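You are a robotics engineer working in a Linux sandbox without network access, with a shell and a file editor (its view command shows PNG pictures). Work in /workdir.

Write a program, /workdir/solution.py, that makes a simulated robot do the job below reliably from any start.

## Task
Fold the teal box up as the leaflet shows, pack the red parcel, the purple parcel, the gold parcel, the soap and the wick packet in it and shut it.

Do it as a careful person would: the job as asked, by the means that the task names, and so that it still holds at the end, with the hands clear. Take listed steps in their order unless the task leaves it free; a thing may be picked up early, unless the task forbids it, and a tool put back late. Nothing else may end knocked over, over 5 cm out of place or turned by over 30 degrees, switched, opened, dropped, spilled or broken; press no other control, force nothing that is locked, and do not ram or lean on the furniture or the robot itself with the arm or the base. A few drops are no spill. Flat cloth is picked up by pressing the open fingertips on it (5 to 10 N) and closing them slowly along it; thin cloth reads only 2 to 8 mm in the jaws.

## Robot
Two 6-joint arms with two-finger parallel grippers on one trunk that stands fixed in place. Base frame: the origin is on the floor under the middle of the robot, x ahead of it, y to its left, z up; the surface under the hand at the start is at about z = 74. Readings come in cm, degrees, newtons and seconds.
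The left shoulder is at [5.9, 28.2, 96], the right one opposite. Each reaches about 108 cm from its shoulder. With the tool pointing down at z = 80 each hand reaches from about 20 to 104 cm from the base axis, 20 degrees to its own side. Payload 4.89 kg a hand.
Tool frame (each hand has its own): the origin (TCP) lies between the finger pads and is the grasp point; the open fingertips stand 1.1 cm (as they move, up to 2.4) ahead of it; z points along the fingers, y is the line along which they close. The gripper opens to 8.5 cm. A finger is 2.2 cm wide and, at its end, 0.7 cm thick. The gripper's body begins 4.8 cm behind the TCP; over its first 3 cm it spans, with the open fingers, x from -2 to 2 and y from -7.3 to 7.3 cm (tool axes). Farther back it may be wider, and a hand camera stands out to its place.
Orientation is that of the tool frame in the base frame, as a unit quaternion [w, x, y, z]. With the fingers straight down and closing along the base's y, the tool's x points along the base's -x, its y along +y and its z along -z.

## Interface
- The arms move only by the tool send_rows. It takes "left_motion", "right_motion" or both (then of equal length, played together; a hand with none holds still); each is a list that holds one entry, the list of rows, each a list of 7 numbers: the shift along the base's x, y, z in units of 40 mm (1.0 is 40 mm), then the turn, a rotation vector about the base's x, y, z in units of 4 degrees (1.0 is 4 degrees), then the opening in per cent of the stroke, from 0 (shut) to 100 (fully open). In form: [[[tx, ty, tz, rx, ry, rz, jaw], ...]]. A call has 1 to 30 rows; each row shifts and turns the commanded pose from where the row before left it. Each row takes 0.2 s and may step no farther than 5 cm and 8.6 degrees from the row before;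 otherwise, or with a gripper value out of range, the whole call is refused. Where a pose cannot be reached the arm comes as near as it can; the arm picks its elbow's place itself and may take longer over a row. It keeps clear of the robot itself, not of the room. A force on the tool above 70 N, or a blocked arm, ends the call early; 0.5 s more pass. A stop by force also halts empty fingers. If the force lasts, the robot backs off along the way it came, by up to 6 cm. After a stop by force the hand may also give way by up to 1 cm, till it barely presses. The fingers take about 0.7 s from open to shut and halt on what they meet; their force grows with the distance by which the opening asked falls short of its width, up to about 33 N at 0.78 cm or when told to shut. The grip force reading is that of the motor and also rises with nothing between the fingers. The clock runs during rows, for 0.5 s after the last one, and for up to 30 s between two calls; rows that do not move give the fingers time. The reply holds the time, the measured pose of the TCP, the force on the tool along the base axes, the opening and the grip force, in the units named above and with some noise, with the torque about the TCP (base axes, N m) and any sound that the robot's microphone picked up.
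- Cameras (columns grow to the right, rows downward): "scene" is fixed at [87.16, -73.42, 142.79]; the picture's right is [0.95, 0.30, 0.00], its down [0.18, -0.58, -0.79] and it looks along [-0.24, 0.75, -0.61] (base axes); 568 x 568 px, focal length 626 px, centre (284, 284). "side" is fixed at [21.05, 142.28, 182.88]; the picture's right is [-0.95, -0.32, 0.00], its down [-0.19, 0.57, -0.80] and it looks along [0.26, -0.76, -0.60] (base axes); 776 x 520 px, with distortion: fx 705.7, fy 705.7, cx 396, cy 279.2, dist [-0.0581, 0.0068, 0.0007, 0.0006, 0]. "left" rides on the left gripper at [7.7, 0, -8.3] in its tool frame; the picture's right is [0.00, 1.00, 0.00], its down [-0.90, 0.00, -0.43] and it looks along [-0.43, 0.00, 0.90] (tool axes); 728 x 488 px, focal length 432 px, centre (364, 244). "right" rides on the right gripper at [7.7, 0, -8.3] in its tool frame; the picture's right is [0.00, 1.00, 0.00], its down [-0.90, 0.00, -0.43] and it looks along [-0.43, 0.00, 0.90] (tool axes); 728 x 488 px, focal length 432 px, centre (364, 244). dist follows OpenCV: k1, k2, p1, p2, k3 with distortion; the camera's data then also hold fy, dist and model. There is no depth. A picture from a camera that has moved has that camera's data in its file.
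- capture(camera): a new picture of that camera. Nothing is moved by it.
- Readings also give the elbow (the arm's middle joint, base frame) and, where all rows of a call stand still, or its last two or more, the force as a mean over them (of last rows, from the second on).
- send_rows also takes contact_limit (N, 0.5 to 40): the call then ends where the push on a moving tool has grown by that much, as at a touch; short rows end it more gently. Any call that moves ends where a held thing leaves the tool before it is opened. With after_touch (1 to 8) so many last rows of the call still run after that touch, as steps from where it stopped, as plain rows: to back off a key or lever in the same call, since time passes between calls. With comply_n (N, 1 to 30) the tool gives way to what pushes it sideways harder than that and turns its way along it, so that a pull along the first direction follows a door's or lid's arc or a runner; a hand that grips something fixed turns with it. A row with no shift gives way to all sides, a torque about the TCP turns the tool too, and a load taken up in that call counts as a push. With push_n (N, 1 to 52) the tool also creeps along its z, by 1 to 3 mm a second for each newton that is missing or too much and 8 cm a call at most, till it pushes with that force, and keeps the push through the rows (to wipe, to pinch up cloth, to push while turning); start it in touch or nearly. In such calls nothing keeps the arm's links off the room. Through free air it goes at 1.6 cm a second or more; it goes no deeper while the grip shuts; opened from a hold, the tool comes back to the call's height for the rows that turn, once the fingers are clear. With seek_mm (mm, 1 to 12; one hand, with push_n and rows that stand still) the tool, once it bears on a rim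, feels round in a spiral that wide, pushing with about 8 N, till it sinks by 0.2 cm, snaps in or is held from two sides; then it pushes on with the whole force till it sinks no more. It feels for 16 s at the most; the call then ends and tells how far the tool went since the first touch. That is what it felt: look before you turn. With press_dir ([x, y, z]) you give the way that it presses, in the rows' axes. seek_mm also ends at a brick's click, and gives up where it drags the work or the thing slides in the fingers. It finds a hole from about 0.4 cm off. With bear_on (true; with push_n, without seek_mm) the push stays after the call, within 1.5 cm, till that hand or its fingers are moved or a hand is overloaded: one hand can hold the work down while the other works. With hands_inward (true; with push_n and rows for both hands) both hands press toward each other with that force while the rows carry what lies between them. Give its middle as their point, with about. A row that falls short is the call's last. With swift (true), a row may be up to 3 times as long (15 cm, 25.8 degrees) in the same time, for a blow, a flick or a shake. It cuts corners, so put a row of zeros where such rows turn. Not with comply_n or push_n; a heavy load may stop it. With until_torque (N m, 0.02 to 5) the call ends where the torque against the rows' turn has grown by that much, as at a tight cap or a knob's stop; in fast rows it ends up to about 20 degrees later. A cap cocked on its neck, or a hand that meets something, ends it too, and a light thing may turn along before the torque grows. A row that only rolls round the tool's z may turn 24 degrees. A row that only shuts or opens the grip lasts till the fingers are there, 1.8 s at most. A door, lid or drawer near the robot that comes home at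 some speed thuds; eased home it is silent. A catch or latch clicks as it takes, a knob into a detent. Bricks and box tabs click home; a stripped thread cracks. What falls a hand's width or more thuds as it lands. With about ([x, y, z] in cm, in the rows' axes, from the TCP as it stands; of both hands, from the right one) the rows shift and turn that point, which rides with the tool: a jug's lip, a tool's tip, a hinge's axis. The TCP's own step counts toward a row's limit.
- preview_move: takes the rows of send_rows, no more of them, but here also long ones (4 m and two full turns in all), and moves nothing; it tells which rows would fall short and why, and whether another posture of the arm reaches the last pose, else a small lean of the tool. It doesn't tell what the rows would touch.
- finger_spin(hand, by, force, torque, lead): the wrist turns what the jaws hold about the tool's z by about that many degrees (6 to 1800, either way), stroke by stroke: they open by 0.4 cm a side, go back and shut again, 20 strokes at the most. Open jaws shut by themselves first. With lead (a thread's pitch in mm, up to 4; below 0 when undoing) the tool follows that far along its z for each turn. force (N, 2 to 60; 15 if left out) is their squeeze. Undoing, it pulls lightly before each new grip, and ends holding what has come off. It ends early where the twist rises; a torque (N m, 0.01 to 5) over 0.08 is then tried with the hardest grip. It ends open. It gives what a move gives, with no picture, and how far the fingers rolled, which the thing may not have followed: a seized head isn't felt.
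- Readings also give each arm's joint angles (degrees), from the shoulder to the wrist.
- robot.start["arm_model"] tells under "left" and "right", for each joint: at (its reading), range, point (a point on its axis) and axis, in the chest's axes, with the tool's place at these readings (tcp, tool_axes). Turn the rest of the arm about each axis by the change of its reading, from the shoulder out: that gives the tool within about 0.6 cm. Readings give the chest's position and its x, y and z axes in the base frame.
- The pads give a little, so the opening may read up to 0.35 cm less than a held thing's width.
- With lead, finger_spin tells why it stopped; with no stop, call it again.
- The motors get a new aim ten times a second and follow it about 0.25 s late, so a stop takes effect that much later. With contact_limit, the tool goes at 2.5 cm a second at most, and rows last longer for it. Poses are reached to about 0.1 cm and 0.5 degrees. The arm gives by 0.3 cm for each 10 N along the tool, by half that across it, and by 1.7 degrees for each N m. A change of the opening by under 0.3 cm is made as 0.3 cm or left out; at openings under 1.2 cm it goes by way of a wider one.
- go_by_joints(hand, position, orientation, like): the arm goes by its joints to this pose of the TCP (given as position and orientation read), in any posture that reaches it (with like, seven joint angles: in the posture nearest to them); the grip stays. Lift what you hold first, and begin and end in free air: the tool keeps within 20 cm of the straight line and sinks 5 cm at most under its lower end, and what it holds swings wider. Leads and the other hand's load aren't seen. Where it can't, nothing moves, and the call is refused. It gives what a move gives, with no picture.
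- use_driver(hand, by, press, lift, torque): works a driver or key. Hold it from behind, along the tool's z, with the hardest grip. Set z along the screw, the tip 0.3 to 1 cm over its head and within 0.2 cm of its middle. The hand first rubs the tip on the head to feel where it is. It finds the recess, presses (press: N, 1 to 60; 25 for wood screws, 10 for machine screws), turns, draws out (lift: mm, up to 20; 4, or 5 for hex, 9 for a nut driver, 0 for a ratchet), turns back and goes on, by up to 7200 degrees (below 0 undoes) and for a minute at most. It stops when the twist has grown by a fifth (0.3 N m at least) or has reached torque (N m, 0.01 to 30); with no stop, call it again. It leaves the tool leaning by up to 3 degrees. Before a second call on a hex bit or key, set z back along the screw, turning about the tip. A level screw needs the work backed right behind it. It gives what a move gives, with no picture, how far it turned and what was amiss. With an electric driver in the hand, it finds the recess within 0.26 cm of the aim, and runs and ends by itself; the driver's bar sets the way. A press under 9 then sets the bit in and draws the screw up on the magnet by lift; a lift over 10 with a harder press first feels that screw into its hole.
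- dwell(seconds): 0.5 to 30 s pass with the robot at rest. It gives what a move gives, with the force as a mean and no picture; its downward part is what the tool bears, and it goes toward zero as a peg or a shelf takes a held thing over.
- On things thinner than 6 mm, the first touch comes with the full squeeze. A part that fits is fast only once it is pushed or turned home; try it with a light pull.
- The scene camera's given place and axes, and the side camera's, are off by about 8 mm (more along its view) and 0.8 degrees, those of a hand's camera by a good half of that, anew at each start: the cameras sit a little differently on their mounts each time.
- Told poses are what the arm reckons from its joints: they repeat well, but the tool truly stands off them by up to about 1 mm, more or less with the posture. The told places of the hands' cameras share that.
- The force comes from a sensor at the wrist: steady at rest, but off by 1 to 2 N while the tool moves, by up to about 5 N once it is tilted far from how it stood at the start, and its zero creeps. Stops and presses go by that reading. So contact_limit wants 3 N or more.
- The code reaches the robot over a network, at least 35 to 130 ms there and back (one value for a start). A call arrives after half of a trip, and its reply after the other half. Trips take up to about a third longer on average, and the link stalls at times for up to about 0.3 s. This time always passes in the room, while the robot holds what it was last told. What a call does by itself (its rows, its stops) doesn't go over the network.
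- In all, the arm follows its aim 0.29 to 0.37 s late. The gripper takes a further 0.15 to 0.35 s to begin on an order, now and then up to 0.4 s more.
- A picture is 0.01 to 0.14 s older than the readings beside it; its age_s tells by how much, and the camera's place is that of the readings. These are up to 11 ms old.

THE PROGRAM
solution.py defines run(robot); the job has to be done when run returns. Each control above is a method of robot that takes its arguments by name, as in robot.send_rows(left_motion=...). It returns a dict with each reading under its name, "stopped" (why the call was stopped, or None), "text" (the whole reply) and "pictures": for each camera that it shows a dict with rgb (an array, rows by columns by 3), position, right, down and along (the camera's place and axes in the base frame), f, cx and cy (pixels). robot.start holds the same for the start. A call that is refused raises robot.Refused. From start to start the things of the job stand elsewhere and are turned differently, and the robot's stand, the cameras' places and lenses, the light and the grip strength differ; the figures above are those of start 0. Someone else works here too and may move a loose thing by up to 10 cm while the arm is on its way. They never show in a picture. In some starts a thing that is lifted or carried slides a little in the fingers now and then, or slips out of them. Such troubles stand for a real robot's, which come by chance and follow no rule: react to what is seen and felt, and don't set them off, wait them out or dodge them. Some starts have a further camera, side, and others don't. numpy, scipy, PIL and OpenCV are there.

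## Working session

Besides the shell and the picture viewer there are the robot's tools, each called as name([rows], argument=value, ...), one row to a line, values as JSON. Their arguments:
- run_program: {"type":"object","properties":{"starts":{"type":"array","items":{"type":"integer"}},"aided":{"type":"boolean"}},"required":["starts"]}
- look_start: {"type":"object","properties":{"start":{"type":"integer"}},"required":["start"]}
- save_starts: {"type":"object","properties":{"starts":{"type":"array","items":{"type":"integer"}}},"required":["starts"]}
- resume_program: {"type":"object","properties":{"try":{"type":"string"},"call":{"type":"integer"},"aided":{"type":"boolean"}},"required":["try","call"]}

Start 0 reads:
time_s: 0.0
left_position: [61.07, 28.09, 99.24]
left_orientation: [0.0, 0.0, 1.0, 0.0]
left_force: [0.0, 0.0, 0.0]
left_wrist_torque: [0.0, 0.0, 0.0]
left_grip_width: 8.53
left_grip_force: 0.0
left_joint angles: [0.5, 11.7, 0.0, 99.5, 111.2, 90.0, 0.5]
left_elbow: [14.6, 41.2, 137.6]
right_position: [55.65, -27.34, 102.2]
right_orientation: [-0.001, 0.0, 1.0, 0.0]
right_force: [0.0, 0.0, 0.0]
right_wrist_torque: [0.0, 0.0, 0.0]
right_grip_width: 8.53
right_grip_force: 0.0
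right_joint angles: [1.5, 3.7, 0.0, 104.1, 107.7, 90.0, 1.5]
right_elbow: [8.7, -41.2, 138.4]
chest position: [0.01, 0.01, 96.0]
chest axes: [[1.0, -0.0002, 0.0], [0.0002, 1.0, 0.0], [0.0, 0.0, 1.0]]
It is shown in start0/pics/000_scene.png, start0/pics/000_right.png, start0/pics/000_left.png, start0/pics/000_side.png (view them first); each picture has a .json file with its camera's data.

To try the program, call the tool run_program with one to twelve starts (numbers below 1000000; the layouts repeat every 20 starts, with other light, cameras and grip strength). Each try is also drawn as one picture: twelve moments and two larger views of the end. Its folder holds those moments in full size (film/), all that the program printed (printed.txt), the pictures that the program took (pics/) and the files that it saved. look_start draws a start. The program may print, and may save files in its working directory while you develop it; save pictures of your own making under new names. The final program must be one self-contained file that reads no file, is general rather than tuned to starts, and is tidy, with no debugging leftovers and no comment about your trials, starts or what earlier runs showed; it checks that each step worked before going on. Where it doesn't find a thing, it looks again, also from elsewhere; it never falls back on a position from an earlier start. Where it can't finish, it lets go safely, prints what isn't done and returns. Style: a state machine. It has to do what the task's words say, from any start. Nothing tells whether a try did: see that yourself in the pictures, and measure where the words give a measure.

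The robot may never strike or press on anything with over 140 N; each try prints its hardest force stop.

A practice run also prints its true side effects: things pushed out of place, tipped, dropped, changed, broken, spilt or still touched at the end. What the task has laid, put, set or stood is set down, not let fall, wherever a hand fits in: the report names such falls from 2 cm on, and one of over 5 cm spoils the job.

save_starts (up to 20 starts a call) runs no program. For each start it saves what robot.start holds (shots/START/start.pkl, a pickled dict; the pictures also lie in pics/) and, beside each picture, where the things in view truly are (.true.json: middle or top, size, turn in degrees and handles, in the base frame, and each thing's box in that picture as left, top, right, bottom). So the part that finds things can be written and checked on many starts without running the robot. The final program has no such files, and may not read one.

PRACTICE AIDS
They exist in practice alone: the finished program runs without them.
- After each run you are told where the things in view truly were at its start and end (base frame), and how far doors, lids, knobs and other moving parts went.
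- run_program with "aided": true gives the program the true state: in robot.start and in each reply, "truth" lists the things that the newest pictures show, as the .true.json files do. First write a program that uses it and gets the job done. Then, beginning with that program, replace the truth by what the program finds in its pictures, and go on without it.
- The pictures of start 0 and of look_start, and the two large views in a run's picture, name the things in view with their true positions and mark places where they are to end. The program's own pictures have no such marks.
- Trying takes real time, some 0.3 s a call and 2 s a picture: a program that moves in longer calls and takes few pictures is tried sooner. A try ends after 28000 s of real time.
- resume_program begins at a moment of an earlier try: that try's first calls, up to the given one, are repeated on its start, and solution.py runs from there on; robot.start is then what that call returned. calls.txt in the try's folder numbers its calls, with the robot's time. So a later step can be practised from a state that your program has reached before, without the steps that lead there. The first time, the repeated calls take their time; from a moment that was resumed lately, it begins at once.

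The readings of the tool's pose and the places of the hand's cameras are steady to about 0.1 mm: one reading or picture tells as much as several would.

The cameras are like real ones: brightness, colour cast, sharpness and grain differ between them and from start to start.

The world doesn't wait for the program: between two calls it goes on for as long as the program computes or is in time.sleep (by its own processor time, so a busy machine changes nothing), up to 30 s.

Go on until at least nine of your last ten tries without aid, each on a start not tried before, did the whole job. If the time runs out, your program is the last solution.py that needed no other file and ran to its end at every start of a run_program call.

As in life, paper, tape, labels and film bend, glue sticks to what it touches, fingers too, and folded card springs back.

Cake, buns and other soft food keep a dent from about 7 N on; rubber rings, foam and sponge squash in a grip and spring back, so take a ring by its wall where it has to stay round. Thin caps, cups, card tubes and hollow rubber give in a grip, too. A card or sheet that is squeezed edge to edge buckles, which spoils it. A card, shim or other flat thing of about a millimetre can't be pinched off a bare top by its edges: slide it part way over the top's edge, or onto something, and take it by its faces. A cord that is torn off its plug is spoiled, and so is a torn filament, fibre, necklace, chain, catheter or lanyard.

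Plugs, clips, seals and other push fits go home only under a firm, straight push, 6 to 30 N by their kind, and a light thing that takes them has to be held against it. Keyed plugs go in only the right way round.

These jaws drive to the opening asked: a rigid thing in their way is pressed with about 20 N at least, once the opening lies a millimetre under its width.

```bash
cd /workdir; ls -laR . | head -50; nproc; free -g; python3 -V
```

```text
.:
total 16
drwxr-xr-x  4 agent agent 4096 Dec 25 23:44 .
drwxr-xr-x 22 root  root  4096 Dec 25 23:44 ..
drwxr-xr-x  2 agent agent 4096 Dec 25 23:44 pics
drwxr-xr-x  3 agent agent 4096 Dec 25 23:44 start0

./pics:
total 8
drwxr-xr-x 2 agent agent 4096 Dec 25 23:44 .
drwxr-xr-x 4 agent agent 4096 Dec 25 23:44 ..

./start0:
total 12
drwxr-xr-x 3 agent agent 4096 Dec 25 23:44 .
drwxr-xr-x 4 agent agent 4096 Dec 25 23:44 ..
drwxr-xr-x 2 agent agent 4096 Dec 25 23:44 pics

./start0/pics:
total 1912
drwxr-xr-x 2 agent agent   4096 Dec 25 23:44 .
drwxr-xr-x 3 agent agent   4096 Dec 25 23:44 ..
-rw-r--r-- 1 agent agent    192 Jan  1  1970 000_left.json
-rw-r--r-- 1 agent agent 405755 Jan  1  1970 000_left.png
-rw-r--r-- 1 agent agent    195 Jan  1  1970 000_right.json
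-rw-r--r-- 1 agent agent 440815 Jan  1  1970 000_right.png
-rw-r--r-- 1 agent agent    196 Jan  1  1970 000_scene.json
-rw-r--r-- 1 agent agent 532009 Jan  1  1970 000_scene.png
-rw-r--r-- 1 agent agent    274 Jan  1  1970 000_side.json
-rw-r--r-- 1 agent agent 548770 Jan  1  1970 000_side.png
2
               total        used        free      shared  buff/cache   available
Mem:               3           0           3           0           0           3
Swap:              0           0           0
Python 3.13.15
```

View /workdir/start0/pics/000_scene.png

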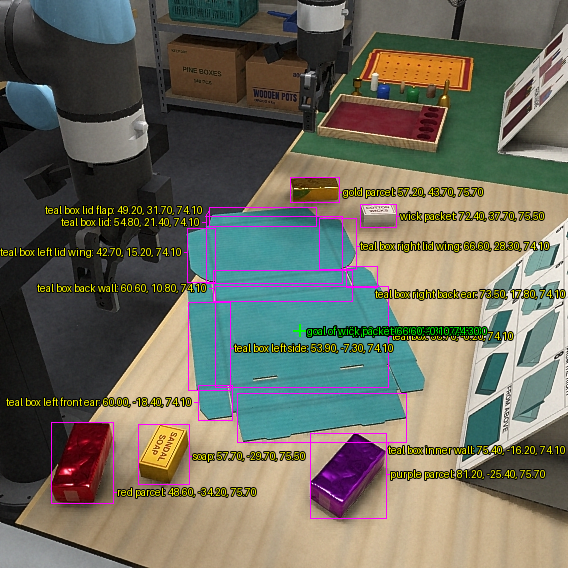

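View /workdir/start0/pics/000_right.png

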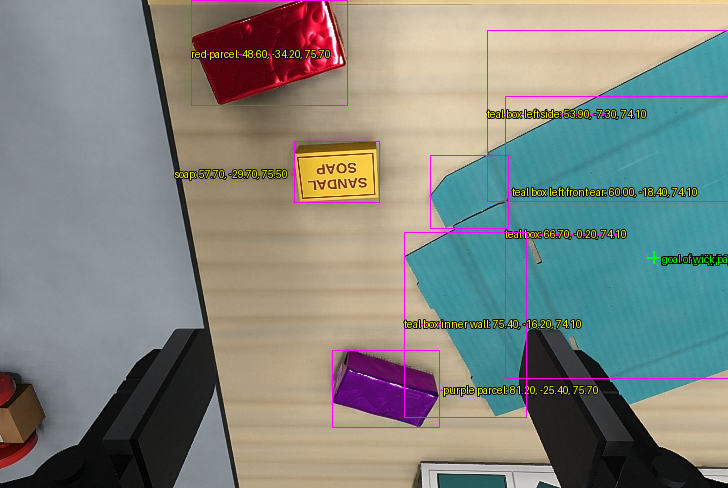

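View /workdir/start0/pics/000_left.png

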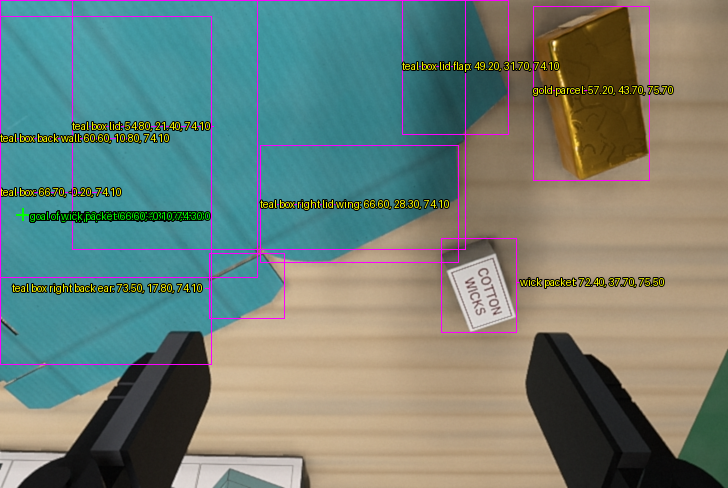

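View /workdir/start0/pics/000_side.png

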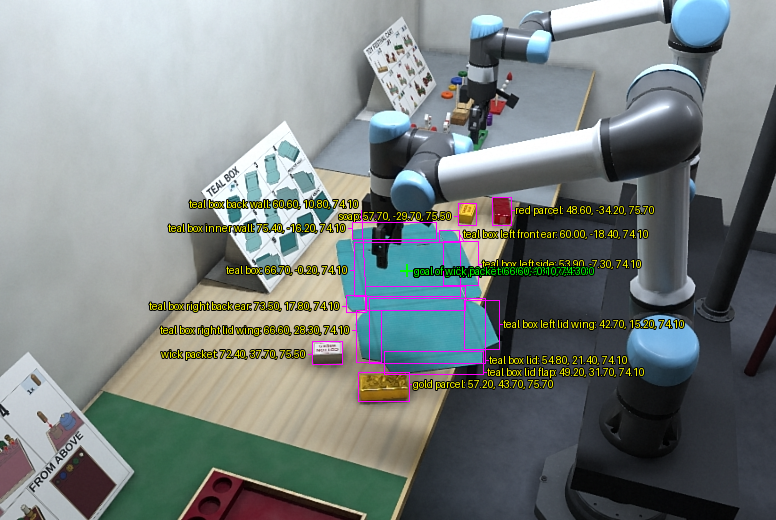

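save_starts(starts=[0,1,2,3,4,5,6,7,8,9,10,11,12,13,14,15,16,17,18,19])

```text
shots/0: start.pkl, pics/000_scene.true.json, pics/000_right.true.json, pics/000_left.true.json, pics/000_side.true.json
shots/1: start.pkl, pics/000_scene.true.json, pics/000_right.true.json, pics/000_left.true.json, pics/000_side.true.json
shots/2: start.pkl, pics/000_scene.true.json, pics/000_right.true.json, pics/000_left.true.json, pics/000_side.true.json
shots/3: start.pkl, pics/000_scene.true.json, pics/000_right.true.json, pics/000_left.true.json, pics/000_side.true.json
shots/4: start.pkl, pics/000_scene.true.json, pics/000_right.true.json, pics/000_left.true.json, pics/000_side.true.json
shots/5: start.pkl, pics/000_scene.true.json, pics/000_right.true.json, pics/000_left.true.json, pics/000_side.true.json
shots/6: start.pkl, pics/000_scene.true.json, pics/000_right.true.json, pics/000_left.true.json, pics/000_side.true.json
shots/7: start.pkl, pics/000_scene.true.json, pics/000_right.true.json, pics/000_left.true.json, pics/000_side.true.json
shots/8: start.pkl, pics/000_scene.true.json, pics/000_right.true.json, pics/000_left.true.json, pics/000_side.true.json
shots/9: start.pkl, pics/000_scene.true.json, pics/000_right.true.json, pics/000_left.true.json, pics/000_side.true.json
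shots/10: start.pkl, pics/000_scene.true.json, pics/000_right.true.json, pics/000_left.true.json, pics/000_side.true.json
shots/11: start.pkl, pics/000_scene.true.json, pics/000_right.true.json, pics/000_left.true.json, pics/000_side.true.json
shots/12: start.pkl, pics/000_scene.true.json, pics/000_right.true.json, pics/000_left.true.json, pics/000_side.true.json
shots/13: start.pkl, pics/000_scene.true.json, pics/000_right.true.json, pics/000_left.true.json, pics/000_side.true.json
shots/14: start.pkl, pics/000_scene.true.json, pics/000_right.true.json, pics/000_left.true.json, pics/000_side.true.json
shots/15: start.pkl, pics/000_scene.true.json, pics/000_right.true.json, pics/000_left.true.json, pics/000_side.true.json
shots/16: start.pkl, pics/000_scene.true.json, pics/000_right.true.json, pics/000_left.true.json, pics/000_side.true.json
shots/17: start.pkl, pics/000_scene.true.json, pics/000_right.true.json, pics/000_left.true.json, pics/000_side.true.json
shots/18: start.pkl, pics/000_scene.true.json, pics/000_right.true.json, pics/000_left.true.json, pics/000_side.true.json
shots/19: start.pkl, pics/000_scene.true.json, pics/000_right.true.json, pics/000_left.true.json, pics/000_side.true.json
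```

```bash
cd /workdir; ls shots/0 shots/0/pics; cat shots/0/pics/000_scene.true.json; echo; cat shots/0/pics/000_scene.json; python3 -c "
import pickle
d=pickle.load(open('shots/0/start.pkl','rb'))
for k,v in d.items():
    if k=='pictures':
        for c,p in v.items(): print(c,{a:(b if a!='rgb' else b.shape) for a,b in p.items()})
    else: print(k,repr(v))
"; pip list 2>/dev/null
```

```text
shots/0:
pics
start.pkl

shots/0/pics:
000_left.json
000_left.png
000_left.true.json
000_right.json
000_right.png
000_right.true.json
000_scene.json
000_scene.png
000_scene.true.json
000_side.json
000_side.png
000_side.true.json
{"time_s": 0.0, "things": [{"name": "teal box", "centre": [66.7, -0.2, 74.1], "size": [24.3, 20.3, 0.3], "yaw": 29.0, "tilt": 0, "foot_top_z": [74.0, 74.3], "box": [215, 286, 388, 387]}, {"name": "red parcel", "centre": [48.6, -34.2, 75.7], "size": [10.1, 5.0, 3.4], "yaw": 106.0, "tilt": 0, "foot_top_z": [74.0, 77.4], "box": [51, 422, 113, 503]}, {"name": "teal box inside", "top": [66.6, -0.1, 74.3], "size": [21.6, 16.6], "yaw": 29.0}, {"name": "purple parcel", "centre": [81.2, -25.4, 75.7], "size": [10.1, 5.0, 3.4], "yaw": 69.0, "tilt": 0, "foot_top_z": [74.0, 77.4], "box": [310, 433, 386, 518]}, {"name": "gold parcel", "centre": [57.2, 43.7, 75.7], "size": [10.1, 5.0, 3.4], "yaw": 24.0, "tilt": 0, "foot_top_z": [74.0, 77.4], "box": [290, 177, 339, 202]}, {"name": "soap", "centre": [57.7, -29.7, 75.5], "size": [6.5, 4.0, 3.0], "yaw": -87.0, "tilt": 0, "foot_top_z": [74.0, 77.0], "box": [138, 424, 189, 484]}, {"name": "wick packet", "centre": [72.4, 37.7, 75.5], "size": [6.5, 4.0, 3.0], "yaw": 23.0, "tilt": 0, "foot_top_z": [74.0, 77.0], "box": [360, 204, 396, 227]}, {"name": "teal box right lid wing", "centre": [66.6, 28.3, 74.1], "handles": [[67.3, 29.9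, 74.1]], "moves": "turns", "axis": [0.48, -0.88, 0.0], "pivot": [65.1, 27.1, 74.1], "now": 0.0, "shut_open": [90.0, 0.0], "box": [319, 218, 356, 269]}, {"name": "teal box lid", "centre": [54.8, 21.4, 74.1], "moves": "turns", "axis": [0.88, 0.48, 0.0], "pivot": [59.5, 13.0, 74.1], "now": 0.0, "shut_open": [90.0, 0.0], "box": [206, 216, 342, 283]}, {"name": "teal box lid flap", "centre": [49.2, 31.7, 74.1], "handles": [[48.6, 32.8, 74.1]], "moves": "turns", "axis": [0.88, 0.48, 0.0], "pivot": [50.2, 29.9, 74.1], "now": 0.0, "shut_open": [90.0, 0.0], "box": [209, 207, 316, 226]}, {"name": "teal box left front ear", "centre": [60.0, -18.4, 74.1], "handles": [[62.0, -20.0, 74.1]], "moves": "turns", "axis": [-0.88, -0.48, 0.0], "pivot": [58.5, -15.9, 74.1], "now": 0.0, "shut_open": [90.0, 0.0], "box": [198, 385, 232, 420]}, {"name": "teal box right back ear", "centre": [73.5, 17.8, 74.1], "handles": [[72.1, 19.4, 74.1]], "moves": "turns", "axis": [0.88, 0.48, 0.0], "pivot": [74.8, 15.4, 74.1], "now": 0.0, "shut_open": [90.0, 0.0], "box": [346, 266, 377, 287]}, {"name": "teal box back wall", "centre": [60.6, 10.8, 74.1], "moves": "turns", "axis": [0.88, 0.48, 0.0], "pivot": [61.8, 8.7, 74.1], "now": -0.0, "shut_open": [90.0, 0.0], "box": [213, 270, 352, 301]}, {"name": "teal box left lid wing", "centre": [42.7, 15.2, 74.1], "handles": [[41.0, 15.5, 74.1]], "moves": "turns", "axis": [-0.48, 0.88, 0.0], "pivot": [44.5, 15.8, 74.1], "now": 0.0, "shut_open": [90.0, 0.0], "box": [187, 228, 215, 282]}, {"name": "teal box left side", "centre": [53.9, -7.3, 74.1], "moves": "turns", "axis": [-0.48, 0.88, 0.0], "pivot": [56.0, -6.1, 74.1], "now": 0.0, "shut_open": [90.0, 0.0], "box": [188, 302, 230, 390]}, {"name": "teal box inner wall", "centre": [75.4, -16.2, 74.1], "handles": [[76.2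, -17.6, 74.1]], "moves": "turns", "axis": [-0.88, -0.48, 0.0], "pivot": [74.3, -14.0, 74.1], "now": 0.0, "shut_open": [90.0, 0.0], "box": [237, 393, 406, 442]}]}
{"position": [87.16, -73.42, 142.79], "right": [0.9538, 0.3003, 0.0], "down": [0.1836, -0.5831, -0.7914], "along": [-0.2377, 0.7549, -0.6113], "f": 625.8, "cx": 284.0, "cy": 284.0, "age_s": 0.082}stopped None
text 'time_s: 0.0\nleft_position: [61.07, 28.09, 99.24]\nleft_orientation: [0.0, 0.0, 1.0, 0.0]\nleft_force: [0.0, 0.0, 0.0]\nleft_wrist_torque: [0.0, 0.0, 0.0]\nleft_grip_width: 8.53\nleft_grip_force: 0.0\nleft_joint angles: [0.5, 11.7, 0.0, 99.5, 111.2, 90.0, 0.5]\nleft_elbow: [14.6, 41.2, 137.6]\nright_position: [55.65, -27.34, 102.2]\nright_orientation: [-0.001, 0.0, 1.0, 0.0]\nright_force: [0.0, 0.0, 0.0]\nright_wrist_torque: [0.0, 0.0, 0.0]\nright_grip_width: 8.53\nright_grip_force: 0.0\nright_joint angles: [1.5, 3.7, 0.0, 104.1, 107.7, 90.0, 1.5]\nright_elbow: [8.7, -41.2, 138.4]\nchest position: [0.01, 0.01, 96.0]\nchest axes: [[1.0, -0.0002, 0.0], [0.0002, 1.0, 0.0], [0.0, 0.0, 1.0]]'
time_s 0.0
left_position [61.07, 28.09, 99.24]
left_orientation [0.0, 0.0, 1.0, 0.0]
left_force [0.0, 0.0, 0.0]
left_wrist_torque [0.0, 0.0, 0.0]
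left_grip_width 8.53
left_grip_force 0.0
left_joint angles [0.5, 11.7, 0.0, 99.5, 111.2, 90.0, 0.5]
left_elbow [14.6, 41.2, 137.6]
right_position [55.65, -27.34, 102.2]
right_orientation [-0.001, 0.0, 1.0, 0.0]
right_force [0.0, 0.0, 0.0]
right_wrist_torque [0.0, 0.0, 0.0]
right_grip_width 8.53
right_grip_force 0.0
right_joint angles [1.5, 3.7, 0.0, 104.1, 107.7, 90.0, 1.5]
right_elbow [8.7, -41.2, 138.4]
chest position [0.01, 0.01, 96.0]
chest axes [[1.0, -0.0002, 0.0], [0.0002, 1.0, 0.0], [0.0, 0.0, 1.0]]
scene {'position': array([ 87.16, -73.42, 142.79]), 'right': array([0.9538, 0.3003, 0.    ]), 'down': array([ 0.1836, -0.5831, -0.7914]), 'along': array([-0.2377,  0.7549, -0.6113]), 'f': 625.8, 'cx': 284.0, 'cy': 284.0, 'age_s': 0.082, 'rgb': (568, 568, 3)}
right {'position': array([ 47.99, -27.38, 110.46]), 'right': array([-1.e-04,  1.e+00,  7.e-04]), 'down': array([ 9.032e-01, -2.000e-04,  4.293e-01]), 'along': array([ 4.293e-01,  7.000e-04, -9.032e-01]), 'f': 432.5, 'cx': 364.0, 'cy': 244.0, 'age_s': 0.036, 'rgb': (488, 728, 3)}
left {'position': array([ 53.41,  28.13, 107.45]), 'right': array([-3.e-04,  1.e+00,  7.e-04]), 'down': array([ 9.020e-01, -1.000e-04,  4.316e-01]), 'along': array([ 4.316e-01,  8.000e-04, -9.020e-01]), 'f': 432.5, 'cx': 364.0, 'cy': 244.0, 'age_s': 0.037, 'rgb': (488, 728, 3)}
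side {'position': array([ 21.05, 142.28, 182.88]), 'right': array([-0.9467, -0.322 ,  0.    ]), 'down': array([-0.1926,  0.5663, -0.8014]), 'along': array([ 0.258 , -0.7587, -0.5981]), 'f': 705.7, 'cx': 396.0, 'cy': 279.2, 'fy': 705.7, 'dist': array([-0.0581,  0.0068,  0.0007,  0.0006,  0.    ]), 'model': 'radial', 'age_s': 0.056, 'rgb': (520, 776, 3)}
arm_model {'left': {'at': [0.5, 11.72, 0.0, 99.47, 111.23, 89.99, 0.5], 'range': [[-170.0, 170.0], [-95.0, 112.0], [0.0, 0.0], [2.0, 164.0], [-66.0, 273.0], [-170.0, 170.0], [-175.0, 175.0]], 'point': [[6.0, 42.0, 0.0], [5.88, 28.2, 0.0], [5.88, 28.2, 0.0], [14.63, 41.22, 41.61], [51.18, 40.91, 27.44], [51.07, 28.21, 27.44], [61.07, 28.12, 17.45]], 'axis': [[0.0, 0.0, -1.0], [0.0087, 1.0, 0.0], [0.0, 0.0, 0.0], [0.0087, 1.0, 0.0], [-0.0087, -1.0, 0.0], [1.0, -0.0087, 0.0006], [-0.0006, 0.0002, 1.0]], 'slides': [False, False, False, False, False, False, False], 'tcp': [61.08, 28.12, 3.24], 'tool_axes': [[-1.0, 0.0, -0.0006], [0.0, 1.0, -0.0002], [0.0006, -0.0002, -1.0]]}, 'right': {'at': [1.46, 3.68, 0.0, 104.15, 107.73, 90.0, 1.48], 'range': [[-170.0, 170.0], [-95.0, 112.0], [0.0, 0.0], [2.0, 164.0], [-66.0, 273.0], [-170.0, 170.0], [-175.0, 175.0]], 'point': [[6.0, -42.0, 0.0], [5.65, -28.2, 0.0], [5.65, -28.2, 0.0], [8.71, -41.23, 42.41], [46.01, -40.28, 30.41], [45.69, -27.58, 30.41], [55.67, -27.33, 20.4]], 'axis': [[0.0, 0.0, 1.0], [-0.0255, 0.9997, 0.0], [0.0, 0.0, 0.0], [-0.0255, 0.9997, 0.0], [0.0255, -0.9997, 0.0], [-0.9997, -0.0255, 0.0017], [-0.0017, -0.0001, -1.0]], 'slides': [False, False, False, False, False, False, False], 'tcp': [55.65, -27.33, 6.19], 'tool_axes': [[-1.0, 0.0004, 0.0017], [0.0004, 1.0, -0.0001], [-0.0017, -0.0001, -1.0]]}}
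```

```bash
cd /workdir; mkdir -p tmp; python3 -c "
import pickle, json, numpy as np, cv2, glob
ims=[]
for s in range(20):
    d=pickle.load(open(f'shots/{s}/start.pkl','rb'))
    T={}
    for f in glob.glob(f'shots/{s}/pics/*.true.json'):
        for t in json.load(open(f))['things']: T[t['name']]=t
    print(s, list(d['pictures']), d['left_position'], d['right_position'], d['chest position'], d['pictures']['scene']['position'], d['pictures']['scene']['rgb'].shape)
    for n,t in T.items():
        if 'size' in t: print('    ',n,t.get('centre',t.get('top')),t['size'],t['yaw'])
    if s==0:
        for n,t in T.items(): print(t)
    ims.append(cv2.resize(d['pictures']['scene']['rgb'],(480,480)))
for k in range(2):
    r=[np.hstack(ims[k*12+i*4:k*12+i*4+4]) for i in range(3 if k==0 else 2)]
    cv2.imwrite(f'tmp/sc{k}.png',np.vstack(r)[:,:,::-1])
"
```

```text
0 ['scene', 'right', 'left', 'side'] [61.07, 28.09, 99.24] [55.65, -27.34, 102.2] [0.01, 0.01, 96.0] [ 87.16 -73.42 142.79] (568, 568, 3)
     teal box [66.7, -0.2, 74.1] [24.3, 20.3, 0.3] 29.0
     red parcel [48.6, -34.2, 75.7] [10.1, 5.0, 3.4] 106.0
     teal box inside [66.6, -0.1, 74.3] [21.6, 16.6] 29.0
     purple parcel [81.2, -25.4, 75.7] [10.1, 5.0, 3.4] 69.0
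     gold parcel [57.2, 43.7, 75.7] [10.1, 5.0, 3.4] 24.0
     soap [57.7, -29.7, 75.5] [6.5, 4.0, 3.0] -87.0
     wick packet [72.4, 37.7, 75.5] [6.5, 4.0, 3.0] 23.0
{'name': 'teal box', 'centre': [66.7, -0.2, 74.1], 'size': [24.3, 20.3, 0.3], 'yaw': 29.0, 'tilt': 0, 'foot_top_z': [74.0, 74.3], 'box': [0, 16, 211, 364]}
{'name': 'red parcel', 'centre': [48.6, -34.2, 75.7], 'size': [10.1, 5.0, 3.4], 'yaw': 106.0, 'tilt': 0, 'foot_top_z': [74.0, 77.4]}
{'name': 'teal box inside', 'top': [66.6, -0.1, 74.3], 'size': [21.6, 16.6], 'yaw': 29.0}
{'name': 'purple parcel', 'centre': [81.2, -25.4, 75.7], 'size': [10.1, 5.0, 3.4], 'yaw': 69.0, 'tilt': 0, 'foot_top_z': [74.0, 77.4]}
{'name': 'gold parcel', 'centre': [57.2, 43.7, 75.7], 'size': [10.1, 5.0, 3.4], 'yaw': 24.0, 'tilt': 0, 'foot_top_z': [74.0, 77.4], 'box': [533, 6, 649, 180]}
{'name': 'soap', 'centre': [57.7, -29.7, 75.5], 'size': [6.5, 4.0, 3.0], 'yaw': -87.0, 'tilt': 0, 'foot_top_z': [74.0, 77.0]}
{'name': 'wick packet', 'centre': [72.4, 37.7, 75.5], 'size': [6.5, 4.0, 3.0], 'yaw': 23.0, 'tilt': 0, 'foot_top_z': [74.0, 77.0], 'box': [441, 238, 516, 332]}
{'name': 'teal box right lid wing', 'centre': [66.6, 28.3, 74.1], 'handles': [[67.3, 29.9, 74.1]], 'moves': 'turns', 'axis': [0.48, -0.88, 0.0], 'pivot': [65.1, 27.1, 74.1], 'now': 0.0, 'shut_open': [90.0, 0.0], 'box': [260, 145, 458, 262]}
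{'name': 'teal box lid', 'centre': [54.8, 21.4, 74.1], 'moves': 'turns', 'axis': [0.88, 0.48, 0.0], 'pivot': [59.5, 13.0, 74.1], 'now': 0.0, 'shut_open': [90.0, 0.0], 'box': [72, 0, 465, 249]}
{'name': 'teal box lid flap', 'centre': [49.2, 31.7, 74.1], 'handles': [[48.6, 32.8, 74.1]], 'moves': 'turns', 'axis': [0.88, 0.48, 0.0], 'pivot': [50.2, 29.9, 74.1], 'now': 0.0, 'shut_open': [90.0, 0.0], 'box': [402, 0, 508, 134]}
{'name': 'teal box left front ear', 'centre': [60.0, -18.4, 74.1], 'handles': [[62.0, -20.0, 74.1]], 'moves': 'turns', 'axis': [-0.88, -0.48, 0.0], 'pivot': [58.5, -15.9, 74.1], 'now': 0.0, 'shut_open': [90.0, 0.0]}
{'name': 'teal box right back ear', 'centre': [73.5, 17.8, 74.1], 'handles': [[72.1, 19.4, 74.1]], 'moves': 'turns', 'axis': [0.88, 0.48, 0.0], 'pivot': [74.8, 15.4, 74.1], 'now': 0.0, 'shut_open': [90.0, 0.0], 'box': [209, 253, 284, 318]}
{'name': 'teal box back wall', 'centre': [60.6, 10.8, 74.1], 'moves': 'turns', 'axis': [0.88, 0.48, 0.0], 'pivot': [61.8, 8.7, 74.1], 'now': -0.0, 'shut_open': [90.0, 0.0], 'box': [0, 0, 257, 277]}
{'name': 'teal box left lid wing', 'centre': [42.7, 15.2, 74.1], 'handles': [[41.0, 15.5, 74.1]], 'moves': 'turns', 'axis': [-0.48, 0.88, 0.0], 'pivot': [44.5, 15.8, 74.1], 'now': 0.0, 'shut_open': [90.0, 0.0]}
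{'name': 'teal box left side', 'centre': [53.9, -7.3, 74.1], 'moves': 'turns', 'axis': [-0.48, 0.88, 0.0], 'pivot': [56.0, -6.1, 74.1], 'now': 0.0, 'shut_open': [90.0, 0.0]}
{'name': 'teal box inner wall', 'centre': [75.4, -16.2, 74.1], 'handles': [[76.2, -17.6, 74.1]], 'moves': 'turns', 'axis': [-0.88, -0.48, 0.0], 'pivot': [74.3, -14.0, 74.1], 'now': 0.0, 'shut_open': [90.0, 0.0]}
1 ['scene', 'right', 'left', 'side'] [60.89, 21.76, 105.57] [54.96, -28.38, 100.6] [-0.01, 0.0, 95.99] [ 56.37  98.06 139.78] (568, 568, 3)
     teal box [65.1, -3.3, 74.1] [24.3, 20.3, 0.3] 1.0
     red parcel [58.5, -38.3, 75.7] [10.1, 5.0, 3.4] -74.0
     teal box inside [65.1, -3.1, 74.3] [21.6, 16.6] 1.0
     purple parcel [76.4, -32.8, 75.7] [10.1, 5.0, 3.4] -113.0
     gold parcel [68.7, 54.3, 75.7] [10.1, 5.0, 3.4] -157.0
     soap [87.5, -40.4, 75.5] [6.5, 4.0, 3.0] 32.0
     wick packet [83.3, 38.5, 75.5] [6.5, 4.0, 3.0] 47.0
2 ['scene', 'right', 'left', 'side'] [61.21, 11.53, 97.73] [51.11, -46.05, 103.26] [-0.01, -0.01, 96.0] [ 94.71 -82.99 154.16] (568, 568, 3)
     teal box [78.1, -23.9, 74.1] [24.3, 20.3, 0.3] 10.0
     red parcel [62.9, -52.9, 75.7] [10.1, 5.0, 3.4] 5.0
     teal box inside [78.1, -23.8, 74.3] [21.6, 16.6] 10.0
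     purple parcel [90.1, -50.3, 75.7] [10.1, 5.0, 3.4] 111.0
     gold parcel [63.0, 33.1, 75.7] [10.1, 5.0, 3.4] 93.0
     soap [73.8, -52.6, 75.5] [6.5, 4.0, 3.0] -19.0
     wick packet [64.0, 18.7, 75.5] [6.5, 4.0, 3.0] 91.0
3 ['scene', 'right', 'left', 'side'] [55.89, 4.14, 106.59] [55.82, -43.72, 106.05] [-0.0, 0.01, 95.99] [ -6.62  62.06 227.33] (568, 568, 3)
     teal box [65.2, -18.8, 74.1] [24.3, 20.3, 0.3] -3.0
     red parcel [53.9, -52.8, 75.7] [10.1, 5.0, 3.4] 68.0
     teal box inside [65.2, -18.6, 74.3] [21.6, 16.6] -3.0
     purple parcel [66.2, -48.6, 75.7] [10.1, 5.0, 3.4] 27.0
     gold parcel [54.7, 26.3, 75.7] [10.1, 5.0, 3.4] 5.0
     soap [89.0, -38.0, 75.5] [6.5, 4.0, 3.0] -102.0
     wick packet [69.1, 32.1, 75.5] [6.5, 4.0, 3.0] 55.0
4 ['scene', 'right', 'left', 'side'] [55.42, 8.32, 106.31] [62.34, -50.57, 97.96] [0.01, 0.01, 96.01] [ 69.09  65.14 153.37] (568, 568, 3)
     teal box [71.1, -19.1, 74.1] [24.3, 20.3, 0.3] 7.0
     red parcel [67.2, -50.2, 75.7] [10.1, 5.0, 3.4] -96.0
     teal box inside [71.0, -18.9, 74.3] [21.6, 16.6] 7.0
     purple parcel [74.9, -48.3, 75.7] [10.1, 5.0, 3.4] -95.0
     gold parcel [74.3, 33.3, 75.7] [10.1, 5.0, 3.4] -79.0
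     soap [83.3, -49.5, 75.5] [6.5, 4.0, 3.0] -144.0
     wick packet [62.7, 31.1, 75.5] [6.5, 4.0, 3.0] -98.0
5 ['scene', 'right', 'left', 'side'] [68.75, 18.63, 97.77] [53.87, -39.43, 103.06] [0.02, 0.0, 95.99] [ 17.01 181.34 204.73] (568, 568, 3)
     teal box [71.8, -16.0, 74.1] [24.3, 20.3, 0.3] -17.0
     red parcel [94.2, -35.3, 75.7] [10.1, 5.0, 3.4] 129.0
     teal box inside [71.8, -15.8, 74.3] [21.6, 16.6] -17.0
     purple parcel [68.1, -43.4, 75.7] [10.1, 5.0, 3.4] 116.0
     gold parcel [60.4, 33.7, 75.7] [10.1, 5.0, 3.4] -146.0
     soap [57.0, -52.3, 75.5] [6.5, 4.0, 3.0] 128.0
     wick packet [87.2, 32.4, 75.5] [6.5, 4.0, 3.0] -157.0
6 ['scene', 'right', 'left', 'side'] [54.18, 14.32, 105.33] [56.75, -40.75, 100.1] [-0.02, -0.02, 96.01] [ 24.52  81.35 139.18] (568, 568, 3)
     teal box [59.4, -12.4, 74.1] [24.3, 20.3, 0.3] 5.0
     red parcel [47.0, -41.9, 75.7] [10.1, 5.0, 3.4] -46.0
     teal box inside [59.4, -12.2, 74.3] [21.6, 16.6] 5.0
     purple parcel [59.7, -41.0, 75.7] [10.1, 5.0, 3.4] 83.0
     gold parcel [56.8, 43.7, 75.7] [10.1, 5.0, 3.4] 16.0
     soap [69.0, -40.5, 75.5] [6.5, 4.0, 3.0] -156.0
     wick packet [73.2, 35.0, 75.5] [6.5, 4.0, 3.0] 163.0
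7 ['scene', 'right', 'left', 'side'] [59.2, 6.1, 102.41] [52.01, -33.52, 99.48] [0.01, 0.0, 96.01] [ 79.22  56.26 154.43] (568, 568, 3)
     teal box [58.6, -14.7, 74.1] [24.3, 20.3, 0.3] 19.0
     red parcel [71.7, -40.2, 75.7] [10.1, 5.0, 3.4] -59.0
     teal box inside [58.5, -14.5, 74.3] [21.6, 16.6] 19.0
     purple parcel [45.8, -44.7, 75.7] [10.1, 5.0, 3.4] 35.0
     gold parcel [42.8, 33.1, 75.7] [10.1, 5.0, 3.4] 163.0
     soap [62.1, -52.1, 75.5] [6.5, 4.0, 3.0] -76.0
     wick packet [71.6, 16.5, 75.5] [6.5, 4.0, 3.0] 32.0
8 ['scene', 'right', 'left', 'side'] [65.08, 22.32, 98.86] [62.96, -33.84, 105.35] [-0.02, -0.01, 95.99] [100.88 -67.43 157.49] (568, 568, 3)
     teal box [68.1, -6.8, 74.1] [24.3, 20.3, 0.3] 9.0
     red parcel [58.8, -43.1, 75.7] [10.1, 5.0, 3.4] 25.0
     teal box inside [68.1, -6.6, 74.3] [21.6, 16.6] 9.0
     purple parcel [77.7, -46.6, 75.7] [10.1, 5.0, 3.4] 28.0
     gold parcel [62.3, 40.9, 75.7] [10.1, 5.0, 3.4] -58.0
     soap [88.9, -39.7, 75.5] [6.5, 4.0, 3.0] 145.0
     wick packet [88.4, 46.4, 75.5] [6.5, 4.0, 3.0] 68.0
9 ['scene', 'right', 'left', 'side'] [63.95, 21.54, 104.15] [65.1, -22.12, 101.12] [0.02, 0.0, 96.01] [  2.67  92.15 231.73] (568, 568, 3)
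     teal box [61.0, 1.2, 74.1] [24.3, 20.3, 0.3] 6.0
     red parcel [62.3, -33.0, 75.7] [10.1, 5.0, 3.4] -156.0
     teal box inside [61.0, 1.4, 74.3] [21.6, 16.6] 6.0
     purple parcel [90.0, -32.2, 75.7] [10.1, 5.0, 3.4] -59.0
     gold parcel [58.2, 51.7, 75.7] [10.1, 5.0, 3.4] -176.0
     soap [50.5, -38.0, 75.5] [6.5, 4.0, 3.0] -162.0
     wick packet [86.0, 41.6, 75.5] [6.5, 4.0, 3.0] 153.0
10 ['scene', 'right', 'left', 'side'] [51.64, 21.72, 106.38] [56.56, -19.88, 107.15] [0.01, 0.02, 96.0] [  6.58 133.56 186.7 ] (568, 568, 3)
     teal box [73.7, -3.0, 74.1] [24.3, 20.3, 0.3] 16.0
     red parcel [57.7, -40.6, 75.7] [10.1, 5.0, 3.4] -128.0
     teal box inside [73.7, -2.9, 74.3] [21.6, 16.6] 16.0
     purple parcel [82.1, -36.2, 75.7] [10.1, 5.0, 3.4] 82.0
     gold parcel [59.3, 46.1, 75.7] [10.1, 5.0, 3.4] -11.0
     soap [97.5, -24.4, 75.5] [6.5, 4.0, 3.0] -169.0
     wick packet [82.8, 48.3, 75.5] [6.5, 4.0, 3.0] 136.0
11 ['scene', 'right', 'left', 'side'] [54.11, 30.63, 97.17] [52.26, -20.09, 106.19] [-0.01, 0.02, 95.98] [107.25 -63.66 189.28] (568, 568, 3)
     teal box [73.5, 5.9, 74.1] [24.3, 20.3, 0.3] -15.0
     red parcel [57.8, -21.2, 75.7] [10.1, 5.0, 3.4] 82.0
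     teal box inside [73.5, 6.0, 74.3] [21.6, 16.6] -15.0
     purple parcel [71.1, -31.4, 75.7] [10.1, 5.0, 3.4] 120.0
     gold parcel [57.7, 45.6, 75.7] [10.1, 5.0, 3.4] -87.0
     soap [85.6, -20.1, 75.5] [6.5, 4.0, 3.0] -134.0
     wick packet [76.6, 54.4, 75.5] [6.5, 4.0, 3.0] -119.0
12 ['scene', 'right', 'left', 'side'] [69.46, 30.29, 99.04] [70.81, -25.53, 98.86] [0.01, -0.0, 96.0] [ 81.88 138.93 206.03] (568, 568, 3)
     teal box [69.1, 0.7, 74.1] [24.3, 20.3, 0.3] 5.0
     red parcel [55.5, -41.0, 75.7] [10.1, 5.0, 3.4] -162.0
     teal box inside [69.1, 0.8, 74.3] [21.6, 16.6] 5.0
     purple parcel [78.3, -39.0, 75.7] [10.1, 5.0, 3.4] 39.0
     gold parcel [72.1, 55.5, 75.7] [10.1, 5.0, 3.4] 20.0
     soap [66.2, -27.3, 75.5] [6.5, 4.0, 3.0] -39.0
     wick packet [82.0, 44.7, 75.5] [6.5, 4.0, 3.0] -23.0
13 ['scene', 'right', 'left', 'side'] [62.38, 25.82, 102.13] [70.36, -29.36, 101.57] [-0.0, 0.02, 96.01] [ 92.45  68.19 157.14] (568, 568, 3)
     teal box [68.2, -8.3, 74.1] [24.3, 20.3, 0.3] 5.0
     red parcel [52.5, -35.7, 75.7] [10.1, 5.0, 3.4] -100.0
     teal box inside [68.1, -8.2, 74.3] [21.6, 16.6] 5.0
     purple parcel [78.6, -38.7, 75.7] [10.1, 5.0, 3.4] -29.0
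     gold parcel [55.1, 41.6, 75.7] [10.1, 5.0, 3.4] 159.0
     soap [67.1, -34.2, 75.5] [6.5, 4.0, 3.0] 179.0
     wick packet [70.5, 45.7, 75.5] [6.5, 4.0, 3.0] 150.0
14 ['scene', 'right', 'left', 'side'] [53.25, 17.54, 106.37] [56.9, -37.0, 105.25] [0.01, -0.0, 96.01] [ 18.48  68.65 141.5 ] (568, 568, 3)
     teal box [64.6, -12.9, 74.1] [24.3, 20.3, 0.3] 9.0
     red parcel [52.1, -44.9, 75.7] [10.1, 5.0, 3.4] -174.0
     teal box inside [64.6, -12.7, 74.3] [21.6, 16.6] 9.0
     purple parcel [64.1, -44.7, 75.7] [10.1, 5.0, 3.4] 72.0
     gold parcel [57.1, 40.6, 75.7] [10.1, 5.0, 3.4] -111.0
     soap [89.5, -38.7, 75.5] [6.5, 4.0, 3.0] -51.0
     wick packet [75.9, 31.4, 75.5] [6.5, 4.0, 3.0] -142.0
15 ['scene', 'right', 'left', 'side'] [65.64, 15.15, 99.58] [50.18, -35.08, 103.46] [-0.01, -0.01, 96.0] [ 37.99 -92.21 139.37] (568, 568, 3)
     teal box [65.8, -12.6, 74.1] [24.3, 20.3, 0.3] -11.0
     red parcel [56.9, -39.0, 75.7] [10.1, 5.0, 3.4] -24.0
     teal box inside [65.9, -12.4, 74.3] [21.6, 16.6] -11.0
     purple parcel [62.7, -50.4, 75.7] [10.1, 5.0, 3.4] -152.0
     gold parcel [82.9, 30.8, 75.7] [10.1, 5.0, 3.4] 180.0
     soap [83.8, -41.0, 75.5] [6.5, 4.0, 3.0] -144.0
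     wick packet [50.2, 21.6, 75.5] [6.5, 4.0, 3.0] -39.0
16 ['scene', 'right', 'left', 'side'] [56.06, 0.34, 104.51] [45.94, -51.56, 100.34] [0.01, 0.02, 96.01] [ 20.8   65.8  142.84] (568, 568, 3)
     teal box [60.6, -21.2, 74.1] [24.3, 20.3, 0.3] -9.0
     red parcel [53.5, -52.8, 75.7] [10.1, 5.0, 3.4] 50.0
     teal box inside [60.6, -21.0, 74.3] [21.6, 16.6] -9.0
     purple parcel [63.9, -50.6, 75.7] [10.1, 5.0, 3.4] 105.0
     gold parcel [49.6, 30.6, 75.7] [10.1, 5.0, 3.4] -165.0
     soap [73.9, -56.9, 75.5] [6.5, 4.0, 3.0] 52.0
     wick packet [50.7, 21.3, 75.5] [6.5, 4.0, 3.0] -18.0
17 ['scene', 'right', 'left', 'side'] [53.41, 16.75, 102.82] [56.4, -30.29, 105.07] [0.0, 0.01, 96.0] [6.0000e-02 9.7680e+01 1.6584e+02] (568, 568, 3)
     teal box [62.0, -1.0, 74.1] [24.3, 20.3, 0.3] 7.0
     red parcel [52.3, -31.0, 75.7] [10.1, 5.0, 3.4] -146.0
     teal box inside [62.0, -0.9, 74.3] [21.6, 16.6] 7.0
     purple parcel [65.2, -30.9, 75.7] [10.1, 5.0, 3.4] -73.0
     gold parcel [53.4, 52.4, 75.7] [10.1, 5.0, 3.4] 72.0
     soap [81.1, -22.6, 75.5] [6.5, 4.0, 3.0] 7.0
     wick packet [86.4, 35.3, 75.5] [6.5, 4.0, 3.0] 79.0
18 ['scene', 'right', 'left', 'side'] [62.34, 25.61, 101.69] [52.41, -19.88, 102.87] [-0.02, -0.01, 95.98] [ 83.15 -53.49 163.44] (568, 568, 3)
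     teal box [57.8, -3.4, 74.1] [24.3, 20.3, 0.3] 26.0
     red parcel [41.7, -37.0, 75.7] [10.1, 5.0, 3.4] -37.0
     teal box inside [57.7, -3.3, 74.3] [21.6, 16.6] 26.0
     purple parcel [61.1, -37.8, 75.7] [10.1, 5.0, 3.4] -91.0
     gold parcel [52.7, 51.6, 75.7] [10.1, 5.0, 3.4] -142.0
     soap [69.3, -31.5, 75.5] [6.5, 4.0, 3.0] -56.0
     wick packet [66.5, 41.3, 75.5] [6.5, 4.0, 3.0] -41.0
19 ['scene', 'right', 'left', 'side'] [55.84, 5.0, 101.88] [47.01, -42.1, 102.09] [-0.01, 0.01, 96.0] [ 83.35 -78.   152.52] (568, 568, 3)
     teal box [64.3, -18.1, 74.1] [24.3, 20.3, 0.3] 20.0
     red parcel [68.3, -50.5, 75.7] [10.1, 5.0, 3.4] 88.0
     teal box inside [64.2, -18.0, 74.3] [21.6, 16.6] 20.0
     purple parcel [88.1, -40.0, 75.7] [10.1, 5.0, 3.4] -105.0
     gold parcel [60.8, 34.9, 75.7] [10.1, 5.0, 3.4] -156.0
     soap [60.8, -51.3, 75.5] [6.5, 4.0, 3.0] 92.0
     wick packet [49.5, 33.3, 75.5] [6.5, 4.0, 3.0] -38.0
```

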